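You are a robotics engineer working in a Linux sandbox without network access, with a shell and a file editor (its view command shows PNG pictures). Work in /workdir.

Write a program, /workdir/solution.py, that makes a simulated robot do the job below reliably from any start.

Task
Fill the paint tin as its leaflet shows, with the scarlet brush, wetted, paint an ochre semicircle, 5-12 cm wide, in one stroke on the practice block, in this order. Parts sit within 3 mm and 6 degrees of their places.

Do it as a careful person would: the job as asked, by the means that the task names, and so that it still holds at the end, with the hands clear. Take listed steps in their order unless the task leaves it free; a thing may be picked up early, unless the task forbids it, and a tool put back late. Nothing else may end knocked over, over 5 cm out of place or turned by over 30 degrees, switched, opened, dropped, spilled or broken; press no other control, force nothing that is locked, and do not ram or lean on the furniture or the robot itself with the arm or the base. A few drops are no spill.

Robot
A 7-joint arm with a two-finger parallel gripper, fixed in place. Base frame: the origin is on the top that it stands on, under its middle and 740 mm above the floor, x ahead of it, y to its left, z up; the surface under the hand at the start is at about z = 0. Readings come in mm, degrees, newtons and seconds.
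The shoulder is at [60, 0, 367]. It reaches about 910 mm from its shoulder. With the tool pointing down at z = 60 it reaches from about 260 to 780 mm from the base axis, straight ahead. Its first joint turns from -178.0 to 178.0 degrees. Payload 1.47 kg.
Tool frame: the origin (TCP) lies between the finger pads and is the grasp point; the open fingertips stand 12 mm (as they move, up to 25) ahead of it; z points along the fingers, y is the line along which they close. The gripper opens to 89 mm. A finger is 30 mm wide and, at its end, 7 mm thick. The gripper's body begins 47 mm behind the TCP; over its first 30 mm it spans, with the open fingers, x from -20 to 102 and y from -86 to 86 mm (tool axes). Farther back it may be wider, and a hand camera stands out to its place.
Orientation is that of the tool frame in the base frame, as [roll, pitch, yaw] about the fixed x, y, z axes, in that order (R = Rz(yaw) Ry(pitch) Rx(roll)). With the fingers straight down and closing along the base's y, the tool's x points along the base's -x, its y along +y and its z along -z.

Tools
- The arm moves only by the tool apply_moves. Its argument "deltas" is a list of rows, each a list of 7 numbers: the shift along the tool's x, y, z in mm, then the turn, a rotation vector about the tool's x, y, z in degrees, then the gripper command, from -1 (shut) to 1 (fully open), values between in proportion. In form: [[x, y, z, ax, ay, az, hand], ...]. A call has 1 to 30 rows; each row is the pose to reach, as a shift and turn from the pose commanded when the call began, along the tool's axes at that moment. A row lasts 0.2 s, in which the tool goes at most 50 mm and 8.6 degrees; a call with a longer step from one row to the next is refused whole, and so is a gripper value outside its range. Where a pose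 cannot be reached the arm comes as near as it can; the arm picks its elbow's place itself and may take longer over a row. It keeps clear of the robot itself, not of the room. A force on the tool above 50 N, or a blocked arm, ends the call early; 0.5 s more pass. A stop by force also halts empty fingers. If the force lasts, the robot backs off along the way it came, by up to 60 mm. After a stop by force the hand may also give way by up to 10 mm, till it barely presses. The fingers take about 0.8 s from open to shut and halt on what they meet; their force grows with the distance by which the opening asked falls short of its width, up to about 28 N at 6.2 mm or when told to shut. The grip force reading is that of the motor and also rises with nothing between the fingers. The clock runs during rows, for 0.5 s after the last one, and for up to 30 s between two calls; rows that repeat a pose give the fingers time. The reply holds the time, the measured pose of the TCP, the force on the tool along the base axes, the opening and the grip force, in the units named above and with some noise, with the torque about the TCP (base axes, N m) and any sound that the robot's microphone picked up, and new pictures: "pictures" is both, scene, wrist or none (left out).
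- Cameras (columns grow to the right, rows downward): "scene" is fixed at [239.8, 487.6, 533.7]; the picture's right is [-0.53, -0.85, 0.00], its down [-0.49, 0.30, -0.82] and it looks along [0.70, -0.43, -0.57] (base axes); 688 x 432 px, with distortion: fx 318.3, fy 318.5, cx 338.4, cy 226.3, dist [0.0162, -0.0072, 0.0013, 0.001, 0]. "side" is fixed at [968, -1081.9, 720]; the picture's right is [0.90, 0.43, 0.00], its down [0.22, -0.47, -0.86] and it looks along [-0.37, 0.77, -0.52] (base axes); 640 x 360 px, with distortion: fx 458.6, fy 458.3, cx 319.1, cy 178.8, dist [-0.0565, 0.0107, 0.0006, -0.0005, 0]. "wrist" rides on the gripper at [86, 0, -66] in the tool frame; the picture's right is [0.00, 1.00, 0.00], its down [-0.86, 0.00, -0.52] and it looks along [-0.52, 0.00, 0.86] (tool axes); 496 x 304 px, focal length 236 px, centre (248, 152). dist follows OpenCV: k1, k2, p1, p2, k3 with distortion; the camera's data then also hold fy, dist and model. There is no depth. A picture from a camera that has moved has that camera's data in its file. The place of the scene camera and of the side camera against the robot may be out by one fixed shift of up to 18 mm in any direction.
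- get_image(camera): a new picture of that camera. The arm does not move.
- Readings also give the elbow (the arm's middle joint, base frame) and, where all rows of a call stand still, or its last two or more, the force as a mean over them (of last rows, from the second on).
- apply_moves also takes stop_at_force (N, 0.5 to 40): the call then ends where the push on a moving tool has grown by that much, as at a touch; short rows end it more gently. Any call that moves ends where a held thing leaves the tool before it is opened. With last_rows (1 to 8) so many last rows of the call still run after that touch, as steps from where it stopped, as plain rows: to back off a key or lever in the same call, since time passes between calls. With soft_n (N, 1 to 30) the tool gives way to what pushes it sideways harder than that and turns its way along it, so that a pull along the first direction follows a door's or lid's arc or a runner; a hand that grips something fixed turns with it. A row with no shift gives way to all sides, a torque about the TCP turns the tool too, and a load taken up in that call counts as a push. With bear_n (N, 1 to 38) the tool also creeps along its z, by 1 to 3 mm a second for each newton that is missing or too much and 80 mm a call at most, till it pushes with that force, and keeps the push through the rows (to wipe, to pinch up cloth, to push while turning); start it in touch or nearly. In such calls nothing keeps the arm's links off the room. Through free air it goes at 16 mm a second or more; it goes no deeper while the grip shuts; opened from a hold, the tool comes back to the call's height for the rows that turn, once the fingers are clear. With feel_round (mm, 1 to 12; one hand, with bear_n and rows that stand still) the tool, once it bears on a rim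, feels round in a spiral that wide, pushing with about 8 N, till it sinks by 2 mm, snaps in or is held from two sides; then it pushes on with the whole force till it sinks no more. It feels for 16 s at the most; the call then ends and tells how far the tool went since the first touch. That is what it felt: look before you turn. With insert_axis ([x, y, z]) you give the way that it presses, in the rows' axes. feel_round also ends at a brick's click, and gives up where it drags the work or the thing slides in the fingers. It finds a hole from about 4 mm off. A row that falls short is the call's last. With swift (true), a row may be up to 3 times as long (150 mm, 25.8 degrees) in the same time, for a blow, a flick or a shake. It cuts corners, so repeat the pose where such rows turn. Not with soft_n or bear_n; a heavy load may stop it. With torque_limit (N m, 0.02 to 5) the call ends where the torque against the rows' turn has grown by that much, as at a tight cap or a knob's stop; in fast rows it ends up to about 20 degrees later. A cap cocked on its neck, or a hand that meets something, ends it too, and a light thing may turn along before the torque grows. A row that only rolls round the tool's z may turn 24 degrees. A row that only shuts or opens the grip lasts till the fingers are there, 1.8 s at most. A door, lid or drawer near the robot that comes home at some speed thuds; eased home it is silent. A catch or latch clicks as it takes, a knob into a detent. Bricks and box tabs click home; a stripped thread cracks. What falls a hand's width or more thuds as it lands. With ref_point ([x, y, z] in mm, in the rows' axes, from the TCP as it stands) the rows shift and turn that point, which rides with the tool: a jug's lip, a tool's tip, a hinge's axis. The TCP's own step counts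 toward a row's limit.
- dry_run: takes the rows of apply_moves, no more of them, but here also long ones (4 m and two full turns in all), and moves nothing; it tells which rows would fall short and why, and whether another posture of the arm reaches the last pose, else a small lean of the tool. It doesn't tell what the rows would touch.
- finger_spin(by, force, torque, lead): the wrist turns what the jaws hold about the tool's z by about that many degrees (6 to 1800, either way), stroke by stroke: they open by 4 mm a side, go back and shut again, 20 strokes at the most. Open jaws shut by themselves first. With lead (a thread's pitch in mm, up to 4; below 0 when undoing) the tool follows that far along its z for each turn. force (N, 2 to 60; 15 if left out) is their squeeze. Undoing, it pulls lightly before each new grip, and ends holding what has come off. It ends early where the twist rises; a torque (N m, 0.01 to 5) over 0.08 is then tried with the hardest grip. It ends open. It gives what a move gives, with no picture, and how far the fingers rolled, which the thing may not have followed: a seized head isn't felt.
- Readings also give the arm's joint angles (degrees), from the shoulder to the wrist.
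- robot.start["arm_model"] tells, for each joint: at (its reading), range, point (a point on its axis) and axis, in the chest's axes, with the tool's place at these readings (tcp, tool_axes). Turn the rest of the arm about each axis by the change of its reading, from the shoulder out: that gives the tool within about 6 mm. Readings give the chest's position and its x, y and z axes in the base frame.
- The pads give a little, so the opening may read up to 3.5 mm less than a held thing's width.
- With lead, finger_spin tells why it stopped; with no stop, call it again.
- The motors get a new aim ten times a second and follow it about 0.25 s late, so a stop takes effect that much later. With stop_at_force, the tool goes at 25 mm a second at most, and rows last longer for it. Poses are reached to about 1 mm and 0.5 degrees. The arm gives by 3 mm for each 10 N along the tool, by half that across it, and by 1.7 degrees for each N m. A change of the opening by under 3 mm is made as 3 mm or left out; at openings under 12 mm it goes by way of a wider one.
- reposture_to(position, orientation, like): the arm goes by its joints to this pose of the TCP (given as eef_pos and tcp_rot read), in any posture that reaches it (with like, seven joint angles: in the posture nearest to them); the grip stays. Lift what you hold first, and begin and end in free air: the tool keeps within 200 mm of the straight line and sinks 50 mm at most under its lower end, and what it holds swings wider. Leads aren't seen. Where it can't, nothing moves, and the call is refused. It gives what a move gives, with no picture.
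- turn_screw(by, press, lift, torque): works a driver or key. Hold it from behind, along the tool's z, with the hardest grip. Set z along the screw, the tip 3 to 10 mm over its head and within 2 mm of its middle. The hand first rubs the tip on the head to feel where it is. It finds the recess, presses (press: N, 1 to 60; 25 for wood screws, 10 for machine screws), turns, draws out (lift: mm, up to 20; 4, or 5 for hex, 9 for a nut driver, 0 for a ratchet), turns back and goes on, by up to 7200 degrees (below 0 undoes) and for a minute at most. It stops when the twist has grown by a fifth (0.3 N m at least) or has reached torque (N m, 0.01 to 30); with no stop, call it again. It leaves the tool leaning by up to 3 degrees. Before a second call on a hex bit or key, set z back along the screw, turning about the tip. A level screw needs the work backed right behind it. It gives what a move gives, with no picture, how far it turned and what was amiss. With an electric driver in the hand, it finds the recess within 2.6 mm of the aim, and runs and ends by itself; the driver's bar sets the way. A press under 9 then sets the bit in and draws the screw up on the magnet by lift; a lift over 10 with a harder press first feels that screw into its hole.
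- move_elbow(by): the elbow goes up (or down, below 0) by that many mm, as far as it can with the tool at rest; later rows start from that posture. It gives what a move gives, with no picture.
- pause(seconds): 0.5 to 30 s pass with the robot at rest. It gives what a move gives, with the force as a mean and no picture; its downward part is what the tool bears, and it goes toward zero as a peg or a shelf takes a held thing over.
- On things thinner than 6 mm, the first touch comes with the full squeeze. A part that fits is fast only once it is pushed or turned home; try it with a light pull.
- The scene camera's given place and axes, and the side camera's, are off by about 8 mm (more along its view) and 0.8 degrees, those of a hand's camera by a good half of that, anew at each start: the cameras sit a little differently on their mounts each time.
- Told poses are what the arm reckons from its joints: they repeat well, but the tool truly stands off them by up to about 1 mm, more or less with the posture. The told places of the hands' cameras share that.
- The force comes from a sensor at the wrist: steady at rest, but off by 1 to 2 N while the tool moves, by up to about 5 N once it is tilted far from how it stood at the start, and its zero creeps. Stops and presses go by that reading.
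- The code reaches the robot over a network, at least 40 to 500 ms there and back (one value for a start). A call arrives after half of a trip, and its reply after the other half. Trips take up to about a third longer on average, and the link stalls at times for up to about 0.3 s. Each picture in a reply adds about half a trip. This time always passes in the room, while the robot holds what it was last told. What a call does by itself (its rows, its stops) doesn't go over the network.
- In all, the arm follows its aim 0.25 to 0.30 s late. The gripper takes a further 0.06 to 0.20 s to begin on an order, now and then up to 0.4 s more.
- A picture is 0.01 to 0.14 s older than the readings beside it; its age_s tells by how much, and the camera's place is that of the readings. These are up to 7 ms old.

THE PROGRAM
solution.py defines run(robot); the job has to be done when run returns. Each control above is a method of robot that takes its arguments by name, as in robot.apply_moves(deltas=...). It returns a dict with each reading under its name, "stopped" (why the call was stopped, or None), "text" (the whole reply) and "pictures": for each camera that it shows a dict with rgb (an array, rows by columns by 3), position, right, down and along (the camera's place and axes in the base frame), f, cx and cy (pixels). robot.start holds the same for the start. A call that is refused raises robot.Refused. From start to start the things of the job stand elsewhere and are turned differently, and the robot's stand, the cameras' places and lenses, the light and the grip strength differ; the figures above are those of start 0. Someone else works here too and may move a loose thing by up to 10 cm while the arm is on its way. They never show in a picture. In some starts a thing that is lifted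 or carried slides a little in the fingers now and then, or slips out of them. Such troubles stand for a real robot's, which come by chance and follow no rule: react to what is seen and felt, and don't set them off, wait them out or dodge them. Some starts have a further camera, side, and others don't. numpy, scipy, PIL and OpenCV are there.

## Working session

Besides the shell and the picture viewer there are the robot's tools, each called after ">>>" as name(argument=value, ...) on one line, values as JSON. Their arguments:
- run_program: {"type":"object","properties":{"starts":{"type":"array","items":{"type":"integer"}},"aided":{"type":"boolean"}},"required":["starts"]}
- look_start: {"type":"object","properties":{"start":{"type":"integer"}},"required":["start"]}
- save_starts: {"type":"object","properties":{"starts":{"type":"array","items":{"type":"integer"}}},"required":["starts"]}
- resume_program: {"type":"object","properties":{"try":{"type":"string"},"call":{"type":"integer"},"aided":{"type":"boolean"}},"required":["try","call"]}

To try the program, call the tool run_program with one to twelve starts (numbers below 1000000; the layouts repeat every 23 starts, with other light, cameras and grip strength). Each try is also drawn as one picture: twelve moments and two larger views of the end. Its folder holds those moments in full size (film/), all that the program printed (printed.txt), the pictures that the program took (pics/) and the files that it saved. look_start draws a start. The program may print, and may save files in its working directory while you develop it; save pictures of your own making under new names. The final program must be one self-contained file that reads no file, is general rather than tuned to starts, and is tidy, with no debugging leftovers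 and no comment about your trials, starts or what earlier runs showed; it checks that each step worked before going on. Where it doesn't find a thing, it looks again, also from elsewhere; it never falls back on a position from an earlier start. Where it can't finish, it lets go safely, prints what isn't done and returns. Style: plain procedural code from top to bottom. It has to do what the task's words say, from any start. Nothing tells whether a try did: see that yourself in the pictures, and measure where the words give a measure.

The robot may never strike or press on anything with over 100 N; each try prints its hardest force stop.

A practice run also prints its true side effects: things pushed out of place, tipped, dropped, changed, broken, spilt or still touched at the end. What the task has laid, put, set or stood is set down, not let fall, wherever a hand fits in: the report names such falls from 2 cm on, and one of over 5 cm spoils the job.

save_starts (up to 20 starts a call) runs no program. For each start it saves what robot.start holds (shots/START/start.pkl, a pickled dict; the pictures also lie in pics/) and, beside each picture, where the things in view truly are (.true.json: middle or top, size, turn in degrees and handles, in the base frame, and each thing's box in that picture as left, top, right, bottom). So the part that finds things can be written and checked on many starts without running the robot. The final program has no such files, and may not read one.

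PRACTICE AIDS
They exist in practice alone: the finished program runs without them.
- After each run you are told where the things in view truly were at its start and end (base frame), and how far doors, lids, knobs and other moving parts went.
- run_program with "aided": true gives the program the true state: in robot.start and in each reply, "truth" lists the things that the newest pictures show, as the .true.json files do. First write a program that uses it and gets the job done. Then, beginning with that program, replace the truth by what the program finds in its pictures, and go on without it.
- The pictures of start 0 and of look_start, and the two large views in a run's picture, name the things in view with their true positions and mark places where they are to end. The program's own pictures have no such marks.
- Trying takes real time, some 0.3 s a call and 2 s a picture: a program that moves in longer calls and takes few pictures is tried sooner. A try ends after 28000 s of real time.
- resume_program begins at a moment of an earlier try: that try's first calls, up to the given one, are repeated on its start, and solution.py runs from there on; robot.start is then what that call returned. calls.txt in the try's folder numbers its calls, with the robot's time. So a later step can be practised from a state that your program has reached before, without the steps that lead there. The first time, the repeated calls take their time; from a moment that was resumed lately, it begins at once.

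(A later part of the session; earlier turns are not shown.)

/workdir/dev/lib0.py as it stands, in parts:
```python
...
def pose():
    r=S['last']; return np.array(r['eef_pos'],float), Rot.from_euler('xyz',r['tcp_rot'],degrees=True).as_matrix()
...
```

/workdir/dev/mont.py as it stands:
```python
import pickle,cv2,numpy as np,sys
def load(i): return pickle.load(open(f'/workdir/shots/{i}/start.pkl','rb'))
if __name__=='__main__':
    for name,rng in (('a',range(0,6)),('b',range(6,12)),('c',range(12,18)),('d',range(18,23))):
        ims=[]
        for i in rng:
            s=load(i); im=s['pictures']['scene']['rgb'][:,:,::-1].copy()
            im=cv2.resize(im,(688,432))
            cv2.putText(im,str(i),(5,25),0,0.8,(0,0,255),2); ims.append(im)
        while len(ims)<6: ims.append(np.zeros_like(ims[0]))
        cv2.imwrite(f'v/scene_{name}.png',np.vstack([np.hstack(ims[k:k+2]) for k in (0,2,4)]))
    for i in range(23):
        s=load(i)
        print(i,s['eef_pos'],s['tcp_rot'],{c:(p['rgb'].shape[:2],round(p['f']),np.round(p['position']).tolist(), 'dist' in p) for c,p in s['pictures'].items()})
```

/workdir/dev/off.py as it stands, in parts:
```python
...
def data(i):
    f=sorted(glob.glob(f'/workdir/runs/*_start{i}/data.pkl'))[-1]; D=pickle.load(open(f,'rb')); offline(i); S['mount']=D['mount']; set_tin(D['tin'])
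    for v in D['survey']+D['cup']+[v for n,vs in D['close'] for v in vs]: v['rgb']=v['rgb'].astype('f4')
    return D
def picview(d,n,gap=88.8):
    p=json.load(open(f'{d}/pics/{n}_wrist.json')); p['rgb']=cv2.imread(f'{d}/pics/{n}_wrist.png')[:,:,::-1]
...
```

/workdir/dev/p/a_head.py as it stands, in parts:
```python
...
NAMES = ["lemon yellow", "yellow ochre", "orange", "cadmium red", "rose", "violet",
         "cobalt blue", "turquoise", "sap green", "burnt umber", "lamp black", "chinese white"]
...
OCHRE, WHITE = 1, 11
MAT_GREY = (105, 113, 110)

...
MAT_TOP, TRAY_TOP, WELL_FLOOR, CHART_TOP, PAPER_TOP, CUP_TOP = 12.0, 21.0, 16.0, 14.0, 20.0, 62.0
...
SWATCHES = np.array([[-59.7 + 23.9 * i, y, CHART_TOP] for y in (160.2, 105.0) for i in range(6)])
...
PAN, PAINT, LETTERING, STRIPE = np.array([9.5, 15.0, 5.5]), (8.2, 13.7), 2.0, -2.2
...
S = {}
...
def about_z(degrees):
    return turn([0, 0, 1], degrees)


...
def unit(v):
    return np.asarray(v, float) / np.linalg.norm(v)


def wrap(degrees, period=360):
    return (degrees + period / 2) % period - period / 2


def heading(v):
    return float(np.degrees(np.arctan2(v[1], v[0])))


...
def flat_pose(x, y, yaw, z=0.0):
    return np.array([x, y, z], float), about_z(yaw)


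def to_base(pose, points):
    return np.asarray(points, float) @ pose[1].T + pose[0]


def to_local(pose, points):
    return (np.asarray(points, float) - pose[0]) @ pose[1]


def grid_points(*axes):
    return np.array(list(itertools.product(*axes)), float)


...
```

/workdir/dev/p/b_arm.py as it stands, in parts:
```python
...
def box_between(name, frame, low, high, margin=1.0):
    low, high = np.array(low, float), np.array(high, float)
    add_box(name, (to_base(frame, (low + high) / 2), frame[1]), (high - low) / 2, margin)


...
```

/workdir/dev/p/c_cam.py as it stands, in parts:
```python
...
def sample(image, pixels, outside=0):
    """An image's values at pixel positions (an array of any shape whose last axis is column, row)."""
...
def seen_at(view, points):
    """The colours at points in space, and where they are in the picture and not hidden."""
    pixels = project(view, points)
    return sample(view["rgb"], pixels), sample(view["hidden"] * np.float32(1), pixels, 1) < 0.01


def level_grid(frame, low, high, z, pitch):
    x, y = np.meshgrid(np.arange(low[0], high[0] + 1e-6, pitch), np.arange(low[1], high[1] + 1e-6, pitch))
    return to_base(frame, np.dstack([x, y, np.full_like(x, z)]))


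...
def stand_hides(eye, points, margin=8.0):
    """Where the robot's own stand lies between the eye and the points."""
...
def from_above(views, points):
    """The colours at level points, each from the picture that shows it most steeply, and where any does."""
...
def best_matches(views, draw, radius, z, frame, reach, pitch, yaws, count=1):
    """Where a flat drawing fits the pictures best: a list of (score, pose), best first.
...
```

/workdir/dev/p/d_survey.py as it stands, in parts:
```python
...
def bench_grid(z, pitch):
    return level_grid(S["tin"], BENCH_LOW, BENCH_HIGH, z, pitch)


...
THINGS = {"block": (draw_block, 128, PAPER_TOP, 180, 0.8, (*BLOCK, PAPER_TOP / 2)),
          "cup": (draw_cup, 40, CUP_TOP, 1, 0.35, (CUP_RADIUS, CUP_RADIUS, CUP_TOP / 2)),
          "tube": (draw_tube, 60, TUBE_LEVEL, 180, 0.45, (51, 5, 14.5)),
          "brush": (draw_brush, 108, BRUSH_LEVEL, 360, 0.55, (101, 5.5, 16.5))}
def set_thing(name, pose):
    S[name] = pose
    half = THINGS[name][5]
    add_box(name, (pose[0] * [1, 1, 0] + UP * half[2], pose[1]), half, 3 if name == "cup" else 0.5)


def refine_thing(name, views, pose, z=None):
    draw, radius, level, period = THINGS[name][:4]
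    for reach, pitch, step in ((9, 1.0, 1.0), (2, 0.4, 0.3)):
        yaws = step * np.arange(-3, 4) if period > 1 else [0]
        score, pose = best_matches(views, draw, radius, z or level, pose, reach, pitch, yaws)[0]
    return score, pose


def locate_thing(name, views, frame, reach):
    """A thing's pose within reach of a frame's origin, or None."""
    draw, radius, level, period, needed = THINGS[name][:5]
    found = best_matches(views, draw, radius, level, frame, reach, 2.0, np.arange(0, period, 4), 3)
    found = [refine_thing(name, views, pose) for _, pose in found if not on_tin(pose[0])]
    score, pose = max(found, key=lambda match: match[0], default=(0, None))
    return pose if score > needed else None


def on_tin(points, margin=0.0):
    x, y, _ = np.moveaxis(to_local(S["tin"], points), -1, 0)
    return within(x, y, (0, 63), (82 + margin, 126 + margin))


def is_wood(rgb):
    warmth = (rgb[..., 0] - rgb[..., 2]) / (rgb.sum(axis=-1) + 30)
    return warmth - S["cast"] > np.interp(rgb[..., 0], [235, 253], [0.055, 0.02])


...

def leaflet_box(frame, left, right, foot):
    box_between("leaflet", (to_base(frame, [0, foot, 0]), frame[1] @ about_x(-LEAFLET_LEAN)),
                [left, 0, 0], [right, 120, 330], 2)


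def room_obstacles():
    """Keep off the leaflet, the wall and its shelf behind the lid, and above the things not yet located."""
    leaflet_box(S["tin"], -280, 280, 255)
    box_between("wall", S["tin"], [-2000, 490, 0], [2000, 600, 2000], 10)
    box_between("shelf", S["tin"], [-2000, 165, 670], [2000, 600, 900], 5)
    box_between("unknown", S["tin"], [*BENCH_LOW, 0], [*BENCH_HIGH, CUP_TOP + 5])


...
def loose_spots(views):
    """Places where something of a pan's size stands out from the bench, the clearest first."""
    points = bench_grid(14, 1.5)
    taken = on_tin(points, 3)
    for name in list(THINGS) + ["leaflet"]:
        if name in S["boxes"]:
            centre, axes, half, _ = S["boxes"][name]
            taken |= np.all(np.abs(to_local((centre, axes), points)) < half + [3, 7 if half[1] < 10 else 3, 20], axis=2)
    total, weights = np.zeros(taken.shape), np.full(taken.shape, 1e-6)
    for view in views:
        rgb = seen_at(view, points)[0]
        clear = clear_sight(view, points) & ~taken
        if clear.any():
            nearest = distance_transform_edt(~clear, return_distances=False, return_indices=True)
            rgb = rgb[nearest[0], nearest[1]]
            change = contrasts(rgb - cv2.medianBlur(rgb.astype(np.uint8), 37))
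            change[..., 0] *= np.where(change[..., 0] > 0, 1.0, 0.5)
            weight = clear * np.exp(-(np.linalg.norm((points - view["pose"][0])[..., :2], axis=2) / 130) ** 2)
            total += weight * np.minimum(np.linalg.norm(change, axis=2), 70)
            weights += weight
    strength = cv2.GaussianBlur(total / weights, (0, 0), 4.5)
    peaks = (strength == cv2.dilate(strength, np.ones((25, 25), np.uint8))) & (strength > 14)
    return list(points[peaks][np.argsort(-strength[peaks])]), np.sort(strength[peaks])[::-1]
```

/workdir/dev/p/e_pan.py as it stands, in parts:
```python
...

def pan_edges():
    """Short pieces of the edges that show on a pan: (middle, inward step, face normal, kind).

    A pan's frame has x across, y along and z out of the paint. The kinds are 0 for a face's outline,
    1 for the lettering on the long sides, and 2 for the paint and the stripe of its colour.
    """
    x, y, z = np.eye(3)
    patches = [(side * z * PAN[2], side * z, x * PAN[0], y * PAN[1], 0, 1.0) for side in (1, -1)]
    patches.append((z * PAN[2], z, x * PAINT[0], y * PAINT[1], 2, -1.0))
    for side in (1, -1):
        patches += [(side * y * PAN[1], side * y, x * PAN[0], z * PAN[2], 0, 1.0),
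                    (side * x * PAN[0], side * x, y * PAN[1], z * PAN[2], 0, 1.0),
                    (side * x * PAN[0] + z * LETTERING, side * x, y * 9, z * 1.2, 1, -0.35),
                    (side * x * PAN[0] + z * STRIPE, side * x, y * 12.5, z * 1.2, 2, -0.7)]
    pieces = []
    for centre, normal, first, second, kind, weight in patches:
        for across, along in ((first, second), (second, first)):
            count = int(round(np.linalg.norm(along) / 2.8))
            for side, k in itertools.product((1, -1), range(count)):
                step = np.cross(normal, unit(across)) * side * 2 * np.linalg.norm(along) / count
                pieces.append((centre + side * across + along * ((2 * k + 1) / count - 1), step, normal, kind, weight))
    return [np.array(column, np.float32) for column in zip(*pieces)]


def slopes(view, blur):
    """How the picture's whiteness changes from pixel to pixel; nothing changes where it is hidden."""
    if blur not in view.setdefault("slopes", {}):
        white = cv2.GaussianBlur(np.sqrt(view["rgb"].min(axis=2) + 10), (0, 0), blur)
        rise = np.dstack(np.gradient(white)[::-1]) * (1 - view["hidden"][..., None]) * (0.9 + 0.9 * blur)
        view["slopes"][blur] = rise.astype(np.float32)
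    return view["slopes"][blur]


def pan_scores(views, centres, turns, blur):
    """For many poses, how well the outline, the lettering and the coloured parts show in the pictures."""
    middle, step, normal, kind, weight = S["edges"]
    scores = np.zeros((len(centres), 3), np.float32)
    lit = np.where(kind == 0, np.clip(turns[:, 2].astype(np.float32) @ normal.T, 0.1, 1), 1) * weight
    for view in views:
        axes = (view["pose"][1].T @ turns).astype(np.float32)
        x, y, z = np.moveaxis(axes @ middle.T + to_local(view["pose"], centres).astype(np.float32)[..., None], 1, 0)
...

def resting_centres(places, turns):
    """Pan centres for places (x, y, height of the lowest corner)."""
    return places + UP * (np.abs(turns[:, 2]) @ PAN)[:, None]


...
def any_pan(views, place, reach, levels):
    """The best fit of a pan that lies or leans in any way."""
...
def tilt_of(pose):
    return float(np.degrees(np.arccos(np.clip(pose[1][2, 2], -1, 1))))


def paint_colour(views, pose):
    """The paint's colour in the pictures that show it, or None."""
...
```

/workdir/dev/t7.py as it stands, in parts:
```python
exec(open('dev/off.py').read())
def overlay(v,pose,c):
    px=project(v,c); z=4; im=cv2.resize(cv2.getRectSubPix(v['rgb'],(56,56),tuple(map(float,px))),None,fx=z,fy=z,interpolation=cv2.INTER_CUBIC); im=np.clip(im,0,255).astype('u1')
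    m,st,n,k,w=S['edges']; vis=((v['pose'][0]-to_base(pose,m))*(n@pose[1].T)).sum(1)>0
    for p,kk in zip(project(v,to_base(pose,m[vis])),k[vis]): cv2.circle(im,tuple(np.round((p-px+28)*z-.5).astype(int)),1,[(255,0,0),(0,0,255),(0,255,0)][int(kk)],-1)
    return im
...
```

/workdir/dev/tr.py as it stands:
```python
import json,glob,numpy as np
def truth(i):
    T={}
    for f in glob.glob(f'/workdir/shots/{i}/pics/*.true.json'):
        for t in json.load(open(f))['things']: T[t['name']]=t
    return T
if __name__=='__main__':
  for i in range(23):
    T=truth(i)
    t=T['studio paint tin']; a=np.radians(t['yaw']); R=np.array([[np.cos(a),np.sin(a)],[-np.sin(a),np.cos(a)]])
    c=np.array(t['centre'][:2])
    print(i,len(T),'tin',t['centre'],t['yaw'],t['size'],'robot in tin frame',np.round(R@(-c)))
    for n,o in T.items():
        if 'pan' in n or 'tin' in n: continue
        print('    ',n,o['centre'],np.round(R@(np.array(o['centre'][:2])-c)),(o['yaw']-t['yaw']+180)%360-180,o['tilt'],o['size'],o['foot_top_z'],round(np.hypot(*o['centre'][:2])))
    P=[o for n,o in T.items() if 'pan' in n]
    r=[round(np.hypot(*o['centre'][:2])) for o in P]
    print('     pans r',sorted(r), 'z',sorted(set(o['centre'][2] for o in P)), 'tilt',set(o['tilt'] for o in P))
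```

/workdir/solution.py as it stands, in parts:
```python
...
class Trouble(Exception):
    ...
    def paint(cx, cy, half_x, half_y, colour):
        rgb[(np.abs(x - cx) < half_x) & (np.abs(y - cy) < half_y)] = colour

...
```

View /workdir/v/a.png

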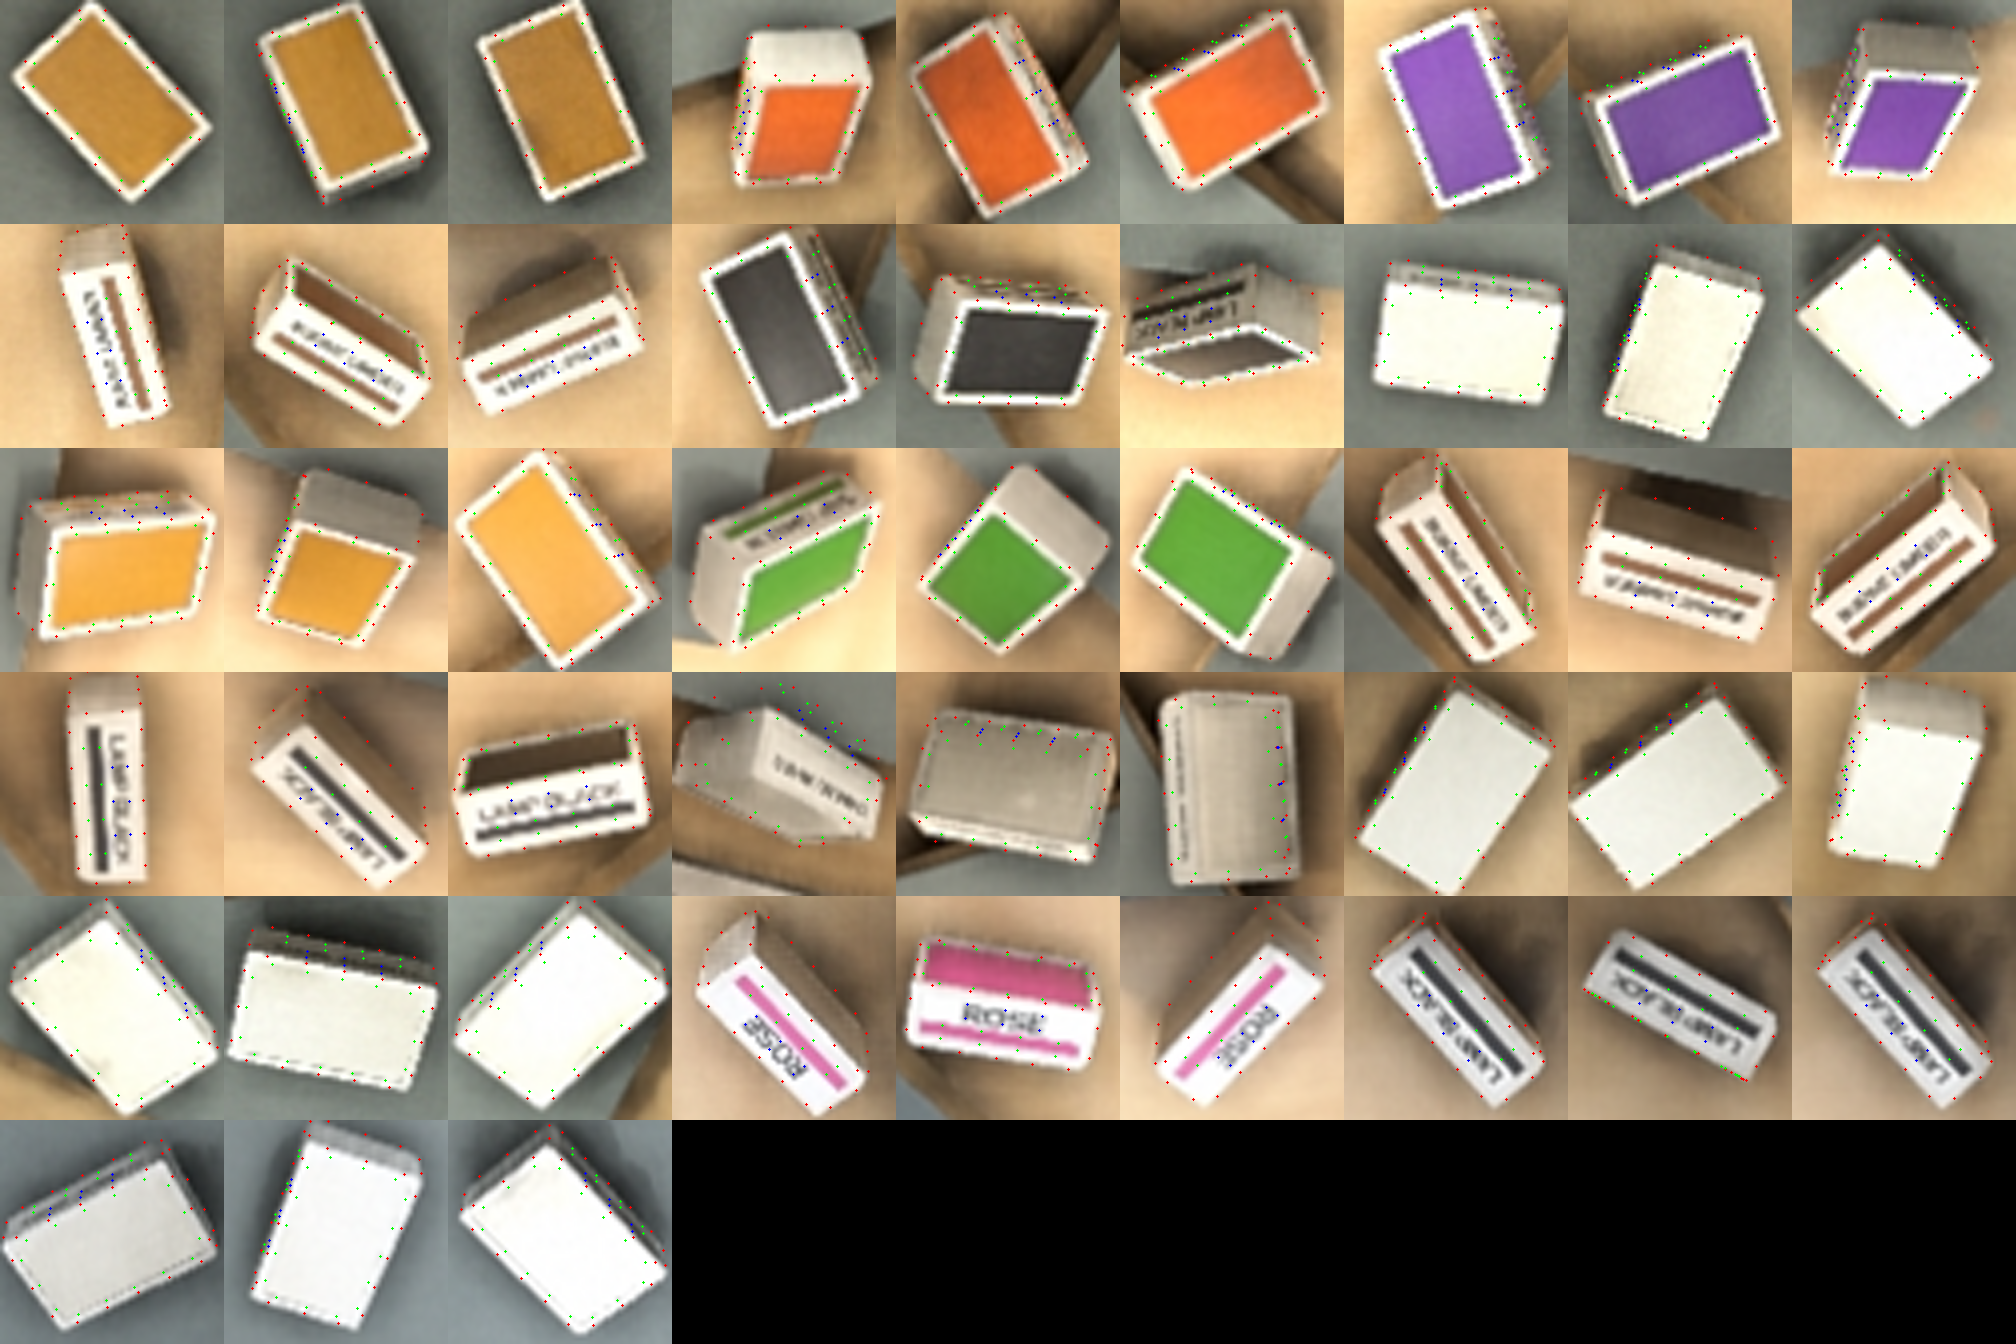

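```bash
cd /workdir && python3 - <<'EOF'
p='dev/p/e_pan.py'; s=open(p).read()
a=s.index("def pan_edges"); b=s.index("def resting_centres")
s=s[:a]+'''def pan_edges():
    """Short pieces of the edges that show on a pan: (middle, step, normal, other normal, kind, weight).

    A pan's frame has x across, y along and z out of the paint. A piece borders the face with the first
    normal, which lies to the left of its step. The kinds are 0 for the box's own edges, 1 for the
    lettering on the long sides, and 2 for the paint and the stripe of its colour.
    """
    x, y, z = np.eye(3)
    patches = [(z * PAN[2], z, x * PAINT[0], y * PAINT[1], 2, -1.0)]
    for side in (1, -1):
        patches += [(side * z * PAN[2], side * z, x * PAN[0], y * PAN[1], 0, 1.0),
                    (side * y * PAN[1], side * y, x * PAN[0], z * PAN[2], 0, 1.0),
                    (side * x * PAN[0], side * x, y * PAN[1], z * PAN[2], 0, 1.0),
                    (side * x * PAN[0] + z * LETTERING, side * x, y * 9, z * 1.2, 1, -0.35),
                    (side * x * PAN[0] + z * STRIPE, side * x, y * 12.5, z * 1.2, 2, -0.7)]
    pieces = []
    for centre, normal, first, second, kind, weight in patches:
        for across, along in ((first, second), (second, first)):
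            count = int(round(np.linalg.norm(along) / 2.8))
            for side, k in itertools.product((1, -1), range(count)):
                outward = unit(across) * side
                if kind or np.abs(normal).argmax() > np.abs(outward).argmax():
                    pieces.append((centre + side * across + along * ((2 * k + 1) / count - 1),
                                   np.cross(normal, outward) * 2 * np.linalg.norm(along) / count,
                                   normal, outward * (kind == 0), kind, weight))
    return [np.array(column, np.float32) for column in zip(*pieces)]


def slopes(view, blur):
    """How the picture's whiteness changes from pixel to pixel; nothing changes where it is hidden."""
    if blur not in view.setdefault("slopes", {}):
        rgb = view["rgb"] / S["white"]
        white = cv2.GaussianBlur(np.sqrt(np.maximum(1.3 * rgb.min(axis=2) - 0.3 * rgb.max(axis=2), 0) + 15), (0, 0), blur)
        rise = np.dstack(np.gradient(white)[::-1]) * (1 - view["hidden"][..., None]) * (0.9 + 0.9 * blur)
        view["slopes"][blur] = rise.astype(np.float32)
    return view["slopes"][blur]


def pan_scores(views, centres, turns, blur):
    """For many poses, how well the outline, the lettering and the coloured parts show in the pictures."""
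    middle, step, normal, other, kind, weight = S["edges"]
    scores = np.zeros((len(centres), 3), np.float32)
    lit = [np.clip(0.45 + 0.55 * turns[:, 2].astype(np.float32) @ n.T, 0.35, 1) for n in (normal, other)]
    lit[0] = np.where(kind == 0, lit[0], weight)
    for view in views:
        axes = (view["pose"][1].T @ turns).astype(np.float32)
        x, y, z = np.moveaxis(axes @ middle.T + to_local(view["pose"], centres).astype(np.float32)[..., None], 1, 0)
        dx, dy, dz = np.moveaxis(axes @ step.T, 1, 0)
        u, v = x / z, y / z
        du, dv = dx - u * dz, dy - v * dz
        length = np.hypot(du, dv) + 1e-6
        near, far = (np.clip(-4 * (nx * u + ny * v + nz) - 0.2, 0, 1)
                     for n in (normal, other) for nx, ny, nz in [np.moveaxis(axes @ n.T, 1, 0)])
        rise = sample(slopes(view, blur), np.stack([u, v], axis=-1) * view["focal"] + view["centre"])
        seen = np.tanh((rise[..., 0] * dv - rise[..., 1] * du) / length / EDGE_CONTRAST)
        expected = near * lit[0] - far * lit[1]
        crease = near * far * np.maximum(0.6 - np.abs(expected), 0)
        evidence = (expected * seen + crease * np.abs(seen) - 0.25 * (np.abs(expected) + crease)) * length
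        scores += evidence @ (kind[:, None] == np.arange(3)).astype(np.float32)
    return scores / len(views)


'''+s[b:]
open(p,'w').write(s)
p='dev/p/a_head.py'; s=open(p).read()
s=s.replace("MAT_GREY =","EDGE_CONTRAST = 1.2\nMAT_GREY =")
open(p,'w').write(s)
p='dev/off.py'; s=open(p).read()
s=s.replace("    return D\n","    S['white']=white_balance(D['survey'])\n    return D\n")
open(p,'w').write(s)
p='dev/p/d_survey.py'; s=open(p).read()
a=s.index("def is_wood"); b=s.index("def leaflet_box")
s=s[:a]+'''def white_balance(views):
    """How the camera shows white, from the chart in the lid, as factors near 1."""
    paper = to_base(S["tin"], grid_points(SWATCHES[WHITE, 0] + np.arange(-4, 5, 2),
                                          SWATCHES[WHITE, 1] + np.arange(-10, 11, 2), (CHART_TOP,)))
    whites = [np.median(rgb, axis=0) for view in views for rgb, visible in [seen_at(view, paper)] if visible.all()]
    white = min(whites, key=max, default=np.ones(3))
    return (white / white.mean()).astype(np.float32)


def warmth(rgb):
    rgb = rgb / S["white"]
    return (rgb[..., 0] - rgb[..., 2]) / (rgb.sum(axis=-1) + 30)


def find_mat(views):
    """Measure the mat that the tin lies on, and the leaflet that leans behind it."""
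    points = bench_grid(MAT_TOP, 1.5)
    rgb, known = from_above(views, points)
    grey = np.median(warmth(rgb[known & on_tin(points, 25) & ~on_tin(points, 8)]))
    plain = known & (warmth(rgb) < grey + 0.05) & (rgb[..., 0] < 215) | on_tin(points)
    plain = cv2.morphologyEx(plain.astype(np.uint8), cv2.MORPH_CLOSE, np.ones((3, 3), np.uint8))
    plain = cv2.morphologyEx(plain, cv2.MORPH_OPEN, np.ones((31, 31), np.uint8))
    labels = cv2.connectedComponents(plain)[1]
    spots = to_local(S["tin"], points[labels == np.median(labels[on_tin(points)])])[:, :2]
    centre, _, yaw = cv2.minAreaRect(spots.astype(np.float32))
    yaw = wrap(yaw, 90)
    spots = (spots - centre) @ about_z(yaw)[:2, :2]
    S["mat"] = to_base(S["tin"], [*centre, 0]) * [1, 1, 0], S["tin"][1] @ about_z(yaw)
    S["mat half"] = half = np.abs(spots).max(axis=0) + 0.7
    box_between("mat", S["mat"], [*-half, 0], [*half, MAT_TOP], 0.5)

    points = level_grid(S["mat"], (-half[0], half[1] + 12), (half[0], half[1] + 100), 0, 1.5)
    rgb, known = from_above(views, points)
    wood = np.median(warmth(rgb[:6][known[:6]]))
    paper = (known & (warmth(rgb) < 0.55 * wood)).astype(np.uint8)
    paper = cv2.morphologyEx(cv2.medianBlur(paper, 3), cv2.MORPH_OPEN, np.ones((3, 41), np.uint8))
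    rows = np.nonzero(paper.sum(axis=1) > 120)[0]
    if len(rows):
        foot = to_local(S["mat"], points[rows[0]])
        run = foot[paper[rows[0]:rows[0] + 12].any(axis=0), 0]
        leaflet_box(S["mat"], min(run.min(), run.max() - 430) - 8, max(run.max(), run.min() + 430) + 8, foot[0, 1] - 1)


'''+s[b:]
s=s.replace('''def refine_thing(name, views, pose, z=None):
    draw, radius, level, period = THINGS[name][:4]
    for reach, pitch, step in ((9, 1.0, 1.0), (2, 0.4, 0.3)):
        yaws = step * np.arange(-3, 4) if period > 1 else [0]
''','''def refine_thing(name, views, pose, z=None, stages=((8, 1.0, 1.0), (1.5, 0.5, 0.4))):
    draw, radius, level, period = THINGS[name][:4]
    for reach, pitch, step in stages:
        yaws = step * np.arange(-2, 3) if period > 1 else [0]
''').replace("found = [refine_thing(name, views, pose) for _, pose in found if not on_tin(pose[0])]","found = [refine_thing(name, views, pose, stages=[(5, 1.0, 1.0)]) for _, pose in found if not on_tin(pose[0])]").replace("frame, reach, 2.0, np.arange(0, period, 4), 3)","frame, reach, 2.5, np.arange(0, period, 4), 2)")
s=s.replace('''    for name in list(THINGS) + ["leaflet"]:
        if name in S["boxes"]:
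            centre, axes, half, _ = S["boxes"][name]
            taken |= np.all(np.abs(to_local((centre, axes), points)) < half + [3, 7 if half[1] < 10 else 3, 20], axis=2)
''','''    for name, extra in (("block", 3), ("cup", 8), ("tube", 7), ("brush", 9), ("leaflet", 7)):
        if name in S["boxes"]:
            centre, axes, half, _ = S["boxes"][name]
            taken |= np.all(np.abs(to_local((centre, axes), points)) < half + [3, extra, 20], axis=2)
''').replace("np.where(change[..., 0] > 0, 1.0, 0.5)","np.where(change[..., 0] > 0, 1.0, 0.4)")
open(p,'w').write(s)
EOF
sed -i "s/m,st,n,k,w=S\['edges'\]; vis=((v\['pose'\]\[0\]-to_base(pose,m))\*(n@pose\[1\].T)).sum(1)>0/m,st,n,o,k,w=S['edges']; e=v['pose'][0]-to_base(pose,m); vis=((e*(n@pose[1].T)).sum(1)>0)|((e*(o@pose[1].T)).sum(1)>0)/" dev/t7.py
python3 dev/t7.py 20 2 4 6 14 18 16 22
```

```text
20 yellow oc tilt 30 | flat 31 [ 9. -2. 24.] | any 99 [50. -1. 50.] err [-0.3  0.3  0.5] tilt 29 low 0.5 t 0.1 0.5
20 sap green tilt 44 | flat 6 [  3.   4. -16.] | any 107 [49.  1. 56.] err [-0.5 -0.1  0.1] tilt 44 low -0.4 t 0.1 0.5
20 burnt umb tilt 90 | flat 28 [10. -1. 19.] | any 96 [49.  6. 41.] err [-0.3  0.4 -0.1] tilt 91 low -0.2 t 0.1 0.5
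20 lamp blac tilt 90 | flat 22 [ 22.   0. -31.] | any 95 [50.  6. 39.] err [-1.1 -0.7 -0.4] tilt 91 low 0.0 t 0.1 0.5
20 chinese w tilt 34 | flat 22 [ 18.   4. -43.] | any 52 [ 52.   1. -33.] err [-1.2  0.1  0.2] tilt 35 low -0.3 t 0.1 0.5
2 yellow oc tilt 0 | flat 138 [72.  0. 66.] | any 130 [67.  0. 63.] err [-2.   1.  -0.1] tilt 9 low 10.3 t 0.1 0.5
2 orange wh tilt 28 | flat 33 [16. -1. 18.] | any 94 [45. -1. 50.] err [-1.9  0.8 -1. ] tilt 26 low -0.7 t 0.1 0.5
2 violet wh tilt 29 | flat 95 [54. -0. 42.] | any 109 [59. -0. 50.] err [-1.1  1.4 -1. ] tilt 28 low -1.1 t 0.1 0.4
2 burnt umb tilt 90 | flat 23 [ 23.   0. -37.] | any 90 [48.  4. 38.] err [-1.8  0.2 -0.7] tilt 90 low -0.5 t 0.1 0.4
2 lamp blac tilt 28 | flat 59 [55. -0.  4.] | any 106 [47.  2. 57.] err [-1.9  0.5 -0.9] tilt 28 low -0.8 t 0.1 0.4
2 chinese w tilt 0 | flat 74 [ 69.   5. -54.] | any 65 [ 65.   1. -38.] err [-2.   0.2 -0.6] tilt 2 low 11.4 t 0.1 0.5
4 turquoise tilt 90 | flat 11 [ 11.   0. -28.] | any 79 [43.  2. 34.] err [ 0.6  0.3 -0.4] tilt 92 low -0.3 t 0.1 0.5
4 lamp blac tilt 27 | flat 89 [54. -0. 35.] | any 121 [59.  1. 62.] err [0.5 0.3 0. ] tilt 25 low -0.4 t 0.1 0.5
4 chinese w tilt 0 | flat 65 [ 65.   0. -30.] | any 66 [ 65.   1. -38.] err [ 0.  -0.  -0.4] tilt 1 low 11.9 t 0.1 0.4
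6 yellow oc tilt 90 | flat 24 [ 24.   0. -39.] | any 75 [44.  1. 30.] err [ 0.1 -0.6 -0.7] tilt 90 low -0.5 t 0.1 0.5
6 chinese w tilt 0 | flat 58 [ 60.  -1. -42.] | any 59 [60. -1. -4.] err [-0.  -0.4 -0.8] tilt 179 low 11.5 t 0.1 0.4
14 orange wh tilt 90 | flat 36 [ 39.  -3. -70.] | any 89 [51.  4. 34.] err [-0.7  0.5 -0.5] tilt 91 low -0.3 t 0.1 0.5
14 rose whol tilt 90 | flat 25 [ 25.   0. -22.] | any 87 [52.  3. 32.] err [-0.6  0.9  0.3] tilt 92 low 0.6 t 0.1 0.4
14 chinese w tilt 0 | flat 76 [ 70.   7. -59.] | any 72 [ 69.   4. -48.] err [-0.5  0.8  0.1] tilt 1 low 12.3 t 0.1 0.4
18 rose whol tilt 90 | flat 19 [ 20.  -1. -27.] | any 67 [43.  1. 23.] err [ 2.   0.2 -0.3] tilt 92 low -0.1 t 0.1 0.5
18 chinese w tilt 0 | flat 66 [ 63.   3. -58.] | any 61 [ 61.   0. -48.] err [ 1.4  0.9 -0.2] tilt 1 low 11.8 t 0.1 0.4
16 yellow oc tilt 180 | flat 70 [ 70.   0. -69.] | any 65 [ 65.  -0. -69.] err [-0.5  1.  -0.4] tilt 3 low -0.7 t 0.1 0.5
16 chinese w tilt 0 | flat 65 [ 64.   0. -38.] | any 67 [ 65.   2. -46.] err [-0.3  0.9 -0.6] tilt 0 low 11.8 t 0.1 0.4
22 rose whol tilt 90 | flat 15 [ 15.   1. -28.] | any 87 [47.  3. 37.] err [ 1.2  0.3 -0.6] tilt 90 low -0.3 t 0.1 0.5
22 lamp blac tilt 90 | flat 24 [ 25.  -1. -36.] | any 91 [59.  8. 25.] err [ 0.9  0.3 -0.4] tilt 87 low -1.2 t 0.1 0.4
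22 chinese w tilt 0 | flat 73 [ 67.   6. -49.] | any 69 [ 67.   2. -42.] err [ 0.8  0.3 -0.6] tilt 1 low 11.7 t 0.1 0.4
```

```bash
cd /workdir && cat > dev/t8.py <<'EOF'
exec(open('dev/off.py').read())
out=[]
for i in map(int,sys.argv[1:]):
    D=data(i); vs=D['survey']; tin=S['tin']; T=truth(i); room_obstacles(); t=time.time()
    find_mat(vs); c,a,h,_=S['boxes']['leaflet']
    for n in THINGS: set_thing(n,locate_thing(n,vs,flat_pose(*tin[0][:2],heading(tin[1][:,0])),450))
    print(i,'white',S['white'],'mat',to_local(tin,S['mat'][0])[:2],S['mat half'],'leaflet',to_local(tin,c+a@[-h[0],-h[1],-h[2]])[:2],round(2*h[0]),'t',round(time.time()-t,1))
    spots,st=loose_spots(vs); N=[n for n in T if 'pan' in n]; P=np.array([T[n]['centre'] for n in N]); t=time.time(); tr=[]; fa=[]
    for s,k in list(zip(spots,st))[:20]:
        near=sorted([v for v in vs if seen_at(v,s+grid_points((-17,17),(-17,17),(0,)))[1].all() and not stand_hides(v['pose'][0],s)],key=lambda v:np.linalg.norm(v['pose'][0]-s))[:3]
        if not near: continue
        sc,pose,parts=any_pan(near,s,9,[0,12]); d=np.linalg.norm(P-pose[0],axis=1); j=d.argmin()
        if np.linalg.norm(P[j,:2]-s[:2])<14:
            tr.append('%s:%d/%d/%.0f/%.0f/%d'%(N[j][:3],sc,parts[2],d[j],tilt_of(pose)-T[N[j]]['tilt'],len(near))); col=paint_colour(near,pose)
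            if col is not None and T[N[j]]['tilt']<60: out.append((NAMES.index(N[j][:-10]),col/S['white'],i))
        else: fa.append((round(k),round(sc)))
    print('  ',' '.join(tr),'\n   false',fa,round(time.time()-t,1))
pickle.dump(out,open('dev/cols.pkl','wb'))
EOF
python3 dev/t8.py 2 4 6 14 16 18 20 22
```

```text
2 white [1. 1. 1.] mat [-0.24 75.15] [399.78 161.82] leaflet [-325.24  276.73] 480 t 6.9
   cad:120/59/2/4/1 ros:106/46/4/0/1 cob:135/65/9/13/1 yel:112/58/3/5/1 ora:101/49/2/3/1 chi:47/-4/2/177/3 tur:31/-62/4/34/2 vio:49/28/2/-3/3 lem:69/33/2/2/2 sap:123/58/10/14/1 bur:46/5/3/4/3 lam:32/-5/4/103/3 
   false [(32, 12), (32, 10), (31, 10), (30, 13), (29, 4), (29, 3), (27, 0)] 3.5
4 white [1.04 1.01 0.95] mat [-0.  75.5] [399.7 159.7] leaflet [-252.7  265.7] 453 t 8.4
   chi:70/-1/0/177/2 ora:108/60/1/3/3 yel:87/59/1/1/3 cob:108/61/1/1/2 cad:93/57/0/2/3 ros:103/48/1/1/2 lem:66/36/1/2/3 tur:56/25/1/2/3 vio:102/65/1/2/3 sap:95/57/1/2/2 bur:93/60/1/1/3 lam:106/45/1/-4/2 
   false [(32, 4), (30, 21), (26, 5), (25, 15), (24, 11), (23, 7), (21, 4), (21, 5)] 4.0
6 white [1.01 1.02 0.97] mat [-0.75 75.5 ] [398.95 159.7 ] leaflet [-222.7  274.7] 452 t 7.6
   ora:103/54/4/10/1 ros:40/-55/3/32/3 cad:77/51/1/2/2 lem:71/35/1/1/2 vio:62/56/1/2/2 tur:64/53/1/3/3 cob:81/54/1/2/3 chi:65/-98/1/5/2 sap:84/44/2/2/2 bur:92/44/1/4/1 yel:54/-22/3/15/2 lam:79/39/1/2/2 
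   false [(30, 5), (29, -8), (28, 15), (27, 6), (26, 10), (25, -6), (25, 5), (24, -5)] 4.1
14 white [1.07 1.01 0.92] mat [-0.  75.5] [399.7 159.7] leaflet [-216.7  283.7] 459 t 7.7
   sap:94/68/2/2/3 cad:127/66/2/6/2 yel:90/59/2/3/3 lam:134/65/3/8/1 chi:72/0/10/161/1 lem:114/52/1/9/1 tur:98/53/2/3/2 vio:105/64/2/3/2 cob:94/62/2/5/3 ora:85/21/2/1/1 ros:78/21/3/2/1 bur:130/64/5/16/1 
   false [(31, 16), (25, 18), (23, 20), (23, 13), (23, 7), (23, 27), (22, -5), (19, 9)] 3.5
16 white [1.04 1.03 0.93] mat [-0.  75.5] [399.7 159.7] leaflet [-191.2  267.2] 459 t 8.3
   ora:121/62/1/3/3 ros:103/52/1/1/3 chi:71/-88/1/2/3 vio:72/60/2/4/2 cad:103/59/1/4/3 yel:68/-95/2/-170/2 cob:94/58/1/3/3 lem:81/43/1/2/2 tur:90/53/1/4/2 lam:89/64/2/7/2 sap:118/57/4/5/1 bur:127/60/2/3/1 
   false [(32, 12), (30, 4), (29, 1), (25, 16), (25, 2), (25, 9), (23, 9), (21, 10)] 4.3
18 white [1.08 1.01 0.91] mat [-0.  75.5] [399.7 159.7] leaflet [-267.7  268.7] 458 t 7.2
   tur:65/57/2/4/2 lem:85/38/2/9/2 cad:99/60/2/2/2 cob:110/51/4/11/1 sap:76/53/3/1/3 chi:65/-94/2/9/2 yel:91/55/2/2/3 ora:90/47/3/5/2 vio:83/48/2/1/2 ros:68/13/3/1/1 bur:98/42/3/6/1 lam:97/47/2/1/2 
   false [(31, 6), (28, 8), (26, 5), (26, 0), (26, 10), (25, 14), (24, 6), (24, 11)] 3.8
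20 white [1.07 1.01 0.92] mat [ 0.  75.5] [399.7 159.7] leaflet [-236.2  277.7] 454 t 9.2
   ora:115/58/1/3/2 vio:108/64/1/3/2 cad:100/60/1/1/3 tur:88/58/0/2/3 ros:90/44/1/4/3 lem:84/38/1/2/3 cob:99/60/1/4/3 sap:84/39/11/1/1 yel:76/49/1/-3/2 chi:64/-81/1/-8/1 lam:71/23/2/-8/2 bur:86/40/1/1/2 
   false [(36, 6), (29, 8), (29, 7), (27, 15), (27, 20), (25, -3), (24, 1), (23, 0)] 4.5Traceback (most recent call last):
  File "/workdir/dev/t8.py", line 6, in <module>
    for n in THINGS: set_thing(n,locate_thing(n,vs,flat_pose(*tin[0][:2],heading(tin[1][:,0])),450))
                     ~~~~~~~~~^^^^^^^^^^^^^^^^^^^^^^^^^^^^^^^^^^^^^^^^^^^^^^^^^^^^^^^^^^^^^^^^^^^^^^
  File "/workdir/dev/p/d_survey.py", line 66, in set_thing
    add_box(name, (pose[0] * [1, 1, 0] + UP * half[2], pose[1]), half, 3 if name == "cup" else 0.5)
                   ~~~~^^^
TypeError: 'NoneType' object is not subscriptable
```

```bash
cd /workdir && cat > dev/t9.py <<'EOF'
exec(open('dev/off.py').read())
for i in (2,4,6,14,16,18,20,22):
    D=data(i); vs=D['survey']; tin=S['tin']; fr=flat_pose(*tin[0][:2],heading(tin[1][:,0]))
    for n in ('tube','cup','brush'):
        draw, radius, level, period, needed = THINGS[n][:5]
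        f=best_matches(vs, draw, radius, level, fr, 450, 2.5, np.arange(0, period, 4), 4)
        print(i,n,[(round(s,2),to_local(tin,p[0])[:2].round().tolist()) for s,p in f])
EOF
python3 dev/t9.py
```

```text
2 tube [(0.81, [-202.0, 148.0]), (0.66, [-25.0, -58.0]), (0.53, [75.0, -20.0]), (0.49, [28.0, 78.0])]
2 cup [(0.73, [150.0, 142.0]), (0.22, [28.0, 125.0]), (0.19, [-220.0, 123.0]), (0.19, [-50.0, -22.0])]
2 brush [(0.71, [275.0, 93.0]), (0.46, [350.0, -270.0]), (0.45, [-68.0, -342.0]), (0.42, [-355.0, -302.0])]
4 tube [(0.71, [-200.0, 150.0]), (0.6, [-37.0, -55.0]), (0.55, [75.0, 15.0]), (0.51, [-243.0, 408.0])]
4 cup [(0.81, [150.0, 140.0]), (0.21, [-22.0, 122.0]), (0.19, [47.0, -25.0]), (0.18, [-215.0, 378.0])]
4 brush [(0.75, [278.0, 90.0]), (0.42, [-305.0, -172.0]), (0.41, [-288.0, 275.0]), (0.4, [30.0, 450.0])]
6 tube [(0.74, [-197.0, 150.0]), (0.69, [-28.0, -55.0]), (0.61, [-35.0, 55.0]), (0.56, [73.0, 17.0])]
6 cup [(0.66, [150.0, 140.0]), (0.21, [-37.0, -12.0]), (0.2, [-35.0, 97.0]), (0.18, [-185.0, 368.0])]
6 brush [(0.75, [275.0, 90.0]), (0.44, [-335.0, -165.0]), (0.4, [-258.0, 290.0]), (0.38, [-417.0, -372.0])]
14 tube [(0.6, [-200.0, 152.0]), (0.6, [38.0, -55.0]), (0.59, [138.0, 283.0]), (0.54, [38.0, 58.0])]
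14 cup [(0.68, [150.0, 140.0]), (0.22, [38.0, 127.0]), (0.19, [168.0, 28.0]), (0.18, [5.0, -15.0])]
14 brush [(0.75, [275.0, 90.0]), (0.38, [-82.0, 450.0]), (0.37, [-420.0, -385.0]), (0.35, [-250.0, 300.0])]
16 tube [(0.71, [-200.0, 150.0]), (0.68, [-35.0, -55.0]), (0.66, [-35.0, 55.0]), (0.52, [73.0, 15.0])]
16 cup [(0.79, [150.0, 140.0]), (0.21, [-38.0, -17.0]), (0.18, [25.0, 78.0]), (0.17, [243.0, 25.0])]
16 brush [(0.73, [278.0, 90.0]), (0.38, [-225.0, 280.0]), (0.38, [313.0, 340.0]), (0.37, [262.0, 435.0])]
18 tube [(0.71, [-198.0, 150.0]), (0.63, [25.0, -55.0]), (0.57, [100.0, 270.0]), (0.55, [-75.0, 15.0])]
18 cup [(0.73, [150.0, 140.0]), (0.22, [43.0, 122.0]), (0.22, [318.0, 50.0]), (0.2, [20.0, -25.0])]
18 brush [(0.66, [275.0, 90.0]), (0.38, [-37.0, -345.0]), (0.37, [-103.0, 450.0]), (0.34, [-120.0, -405.0])]
20 tube [(0.73, [-200.0, 150.0]), (0.67, [35.0, -55.0]), (0.61, [35.0, 55.0]), (0.51, [-75.0, 17.0])]
20 cup [(0.71, [150.0, 140.0]), (0.19, [-33.0, -17.0]), (0.19, [-30.0, 115.0]), (0.17, [160.0, 23.0])]
20 brush [(0.76, [278.0, 90.0]), (0.46, [-312.0, -195.0]), (0.43, [-398.0, -365.0]), (0.42, [-400.0, -35.0])]
22 tube [(0.68, [-27.0, -55.0]), (0.64, [-35.0, 55.0]), (0.63, [-198.0, 152.0]), (0.55, [73.0, -15.0])]
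22 cup [(0.78, [150.0, 140.0]), (0.23, [20.0, -25.0]), (0.21, [53.0, 115.0]), (0.2, [-195.0, 122.0])]
22 brush [(0.66, [278.0, 90.0]), (0.39, [283.0, 445.0]), (0.35, [-385.0, 52.0]), (0.34, [-288.0, 358.0])]
```

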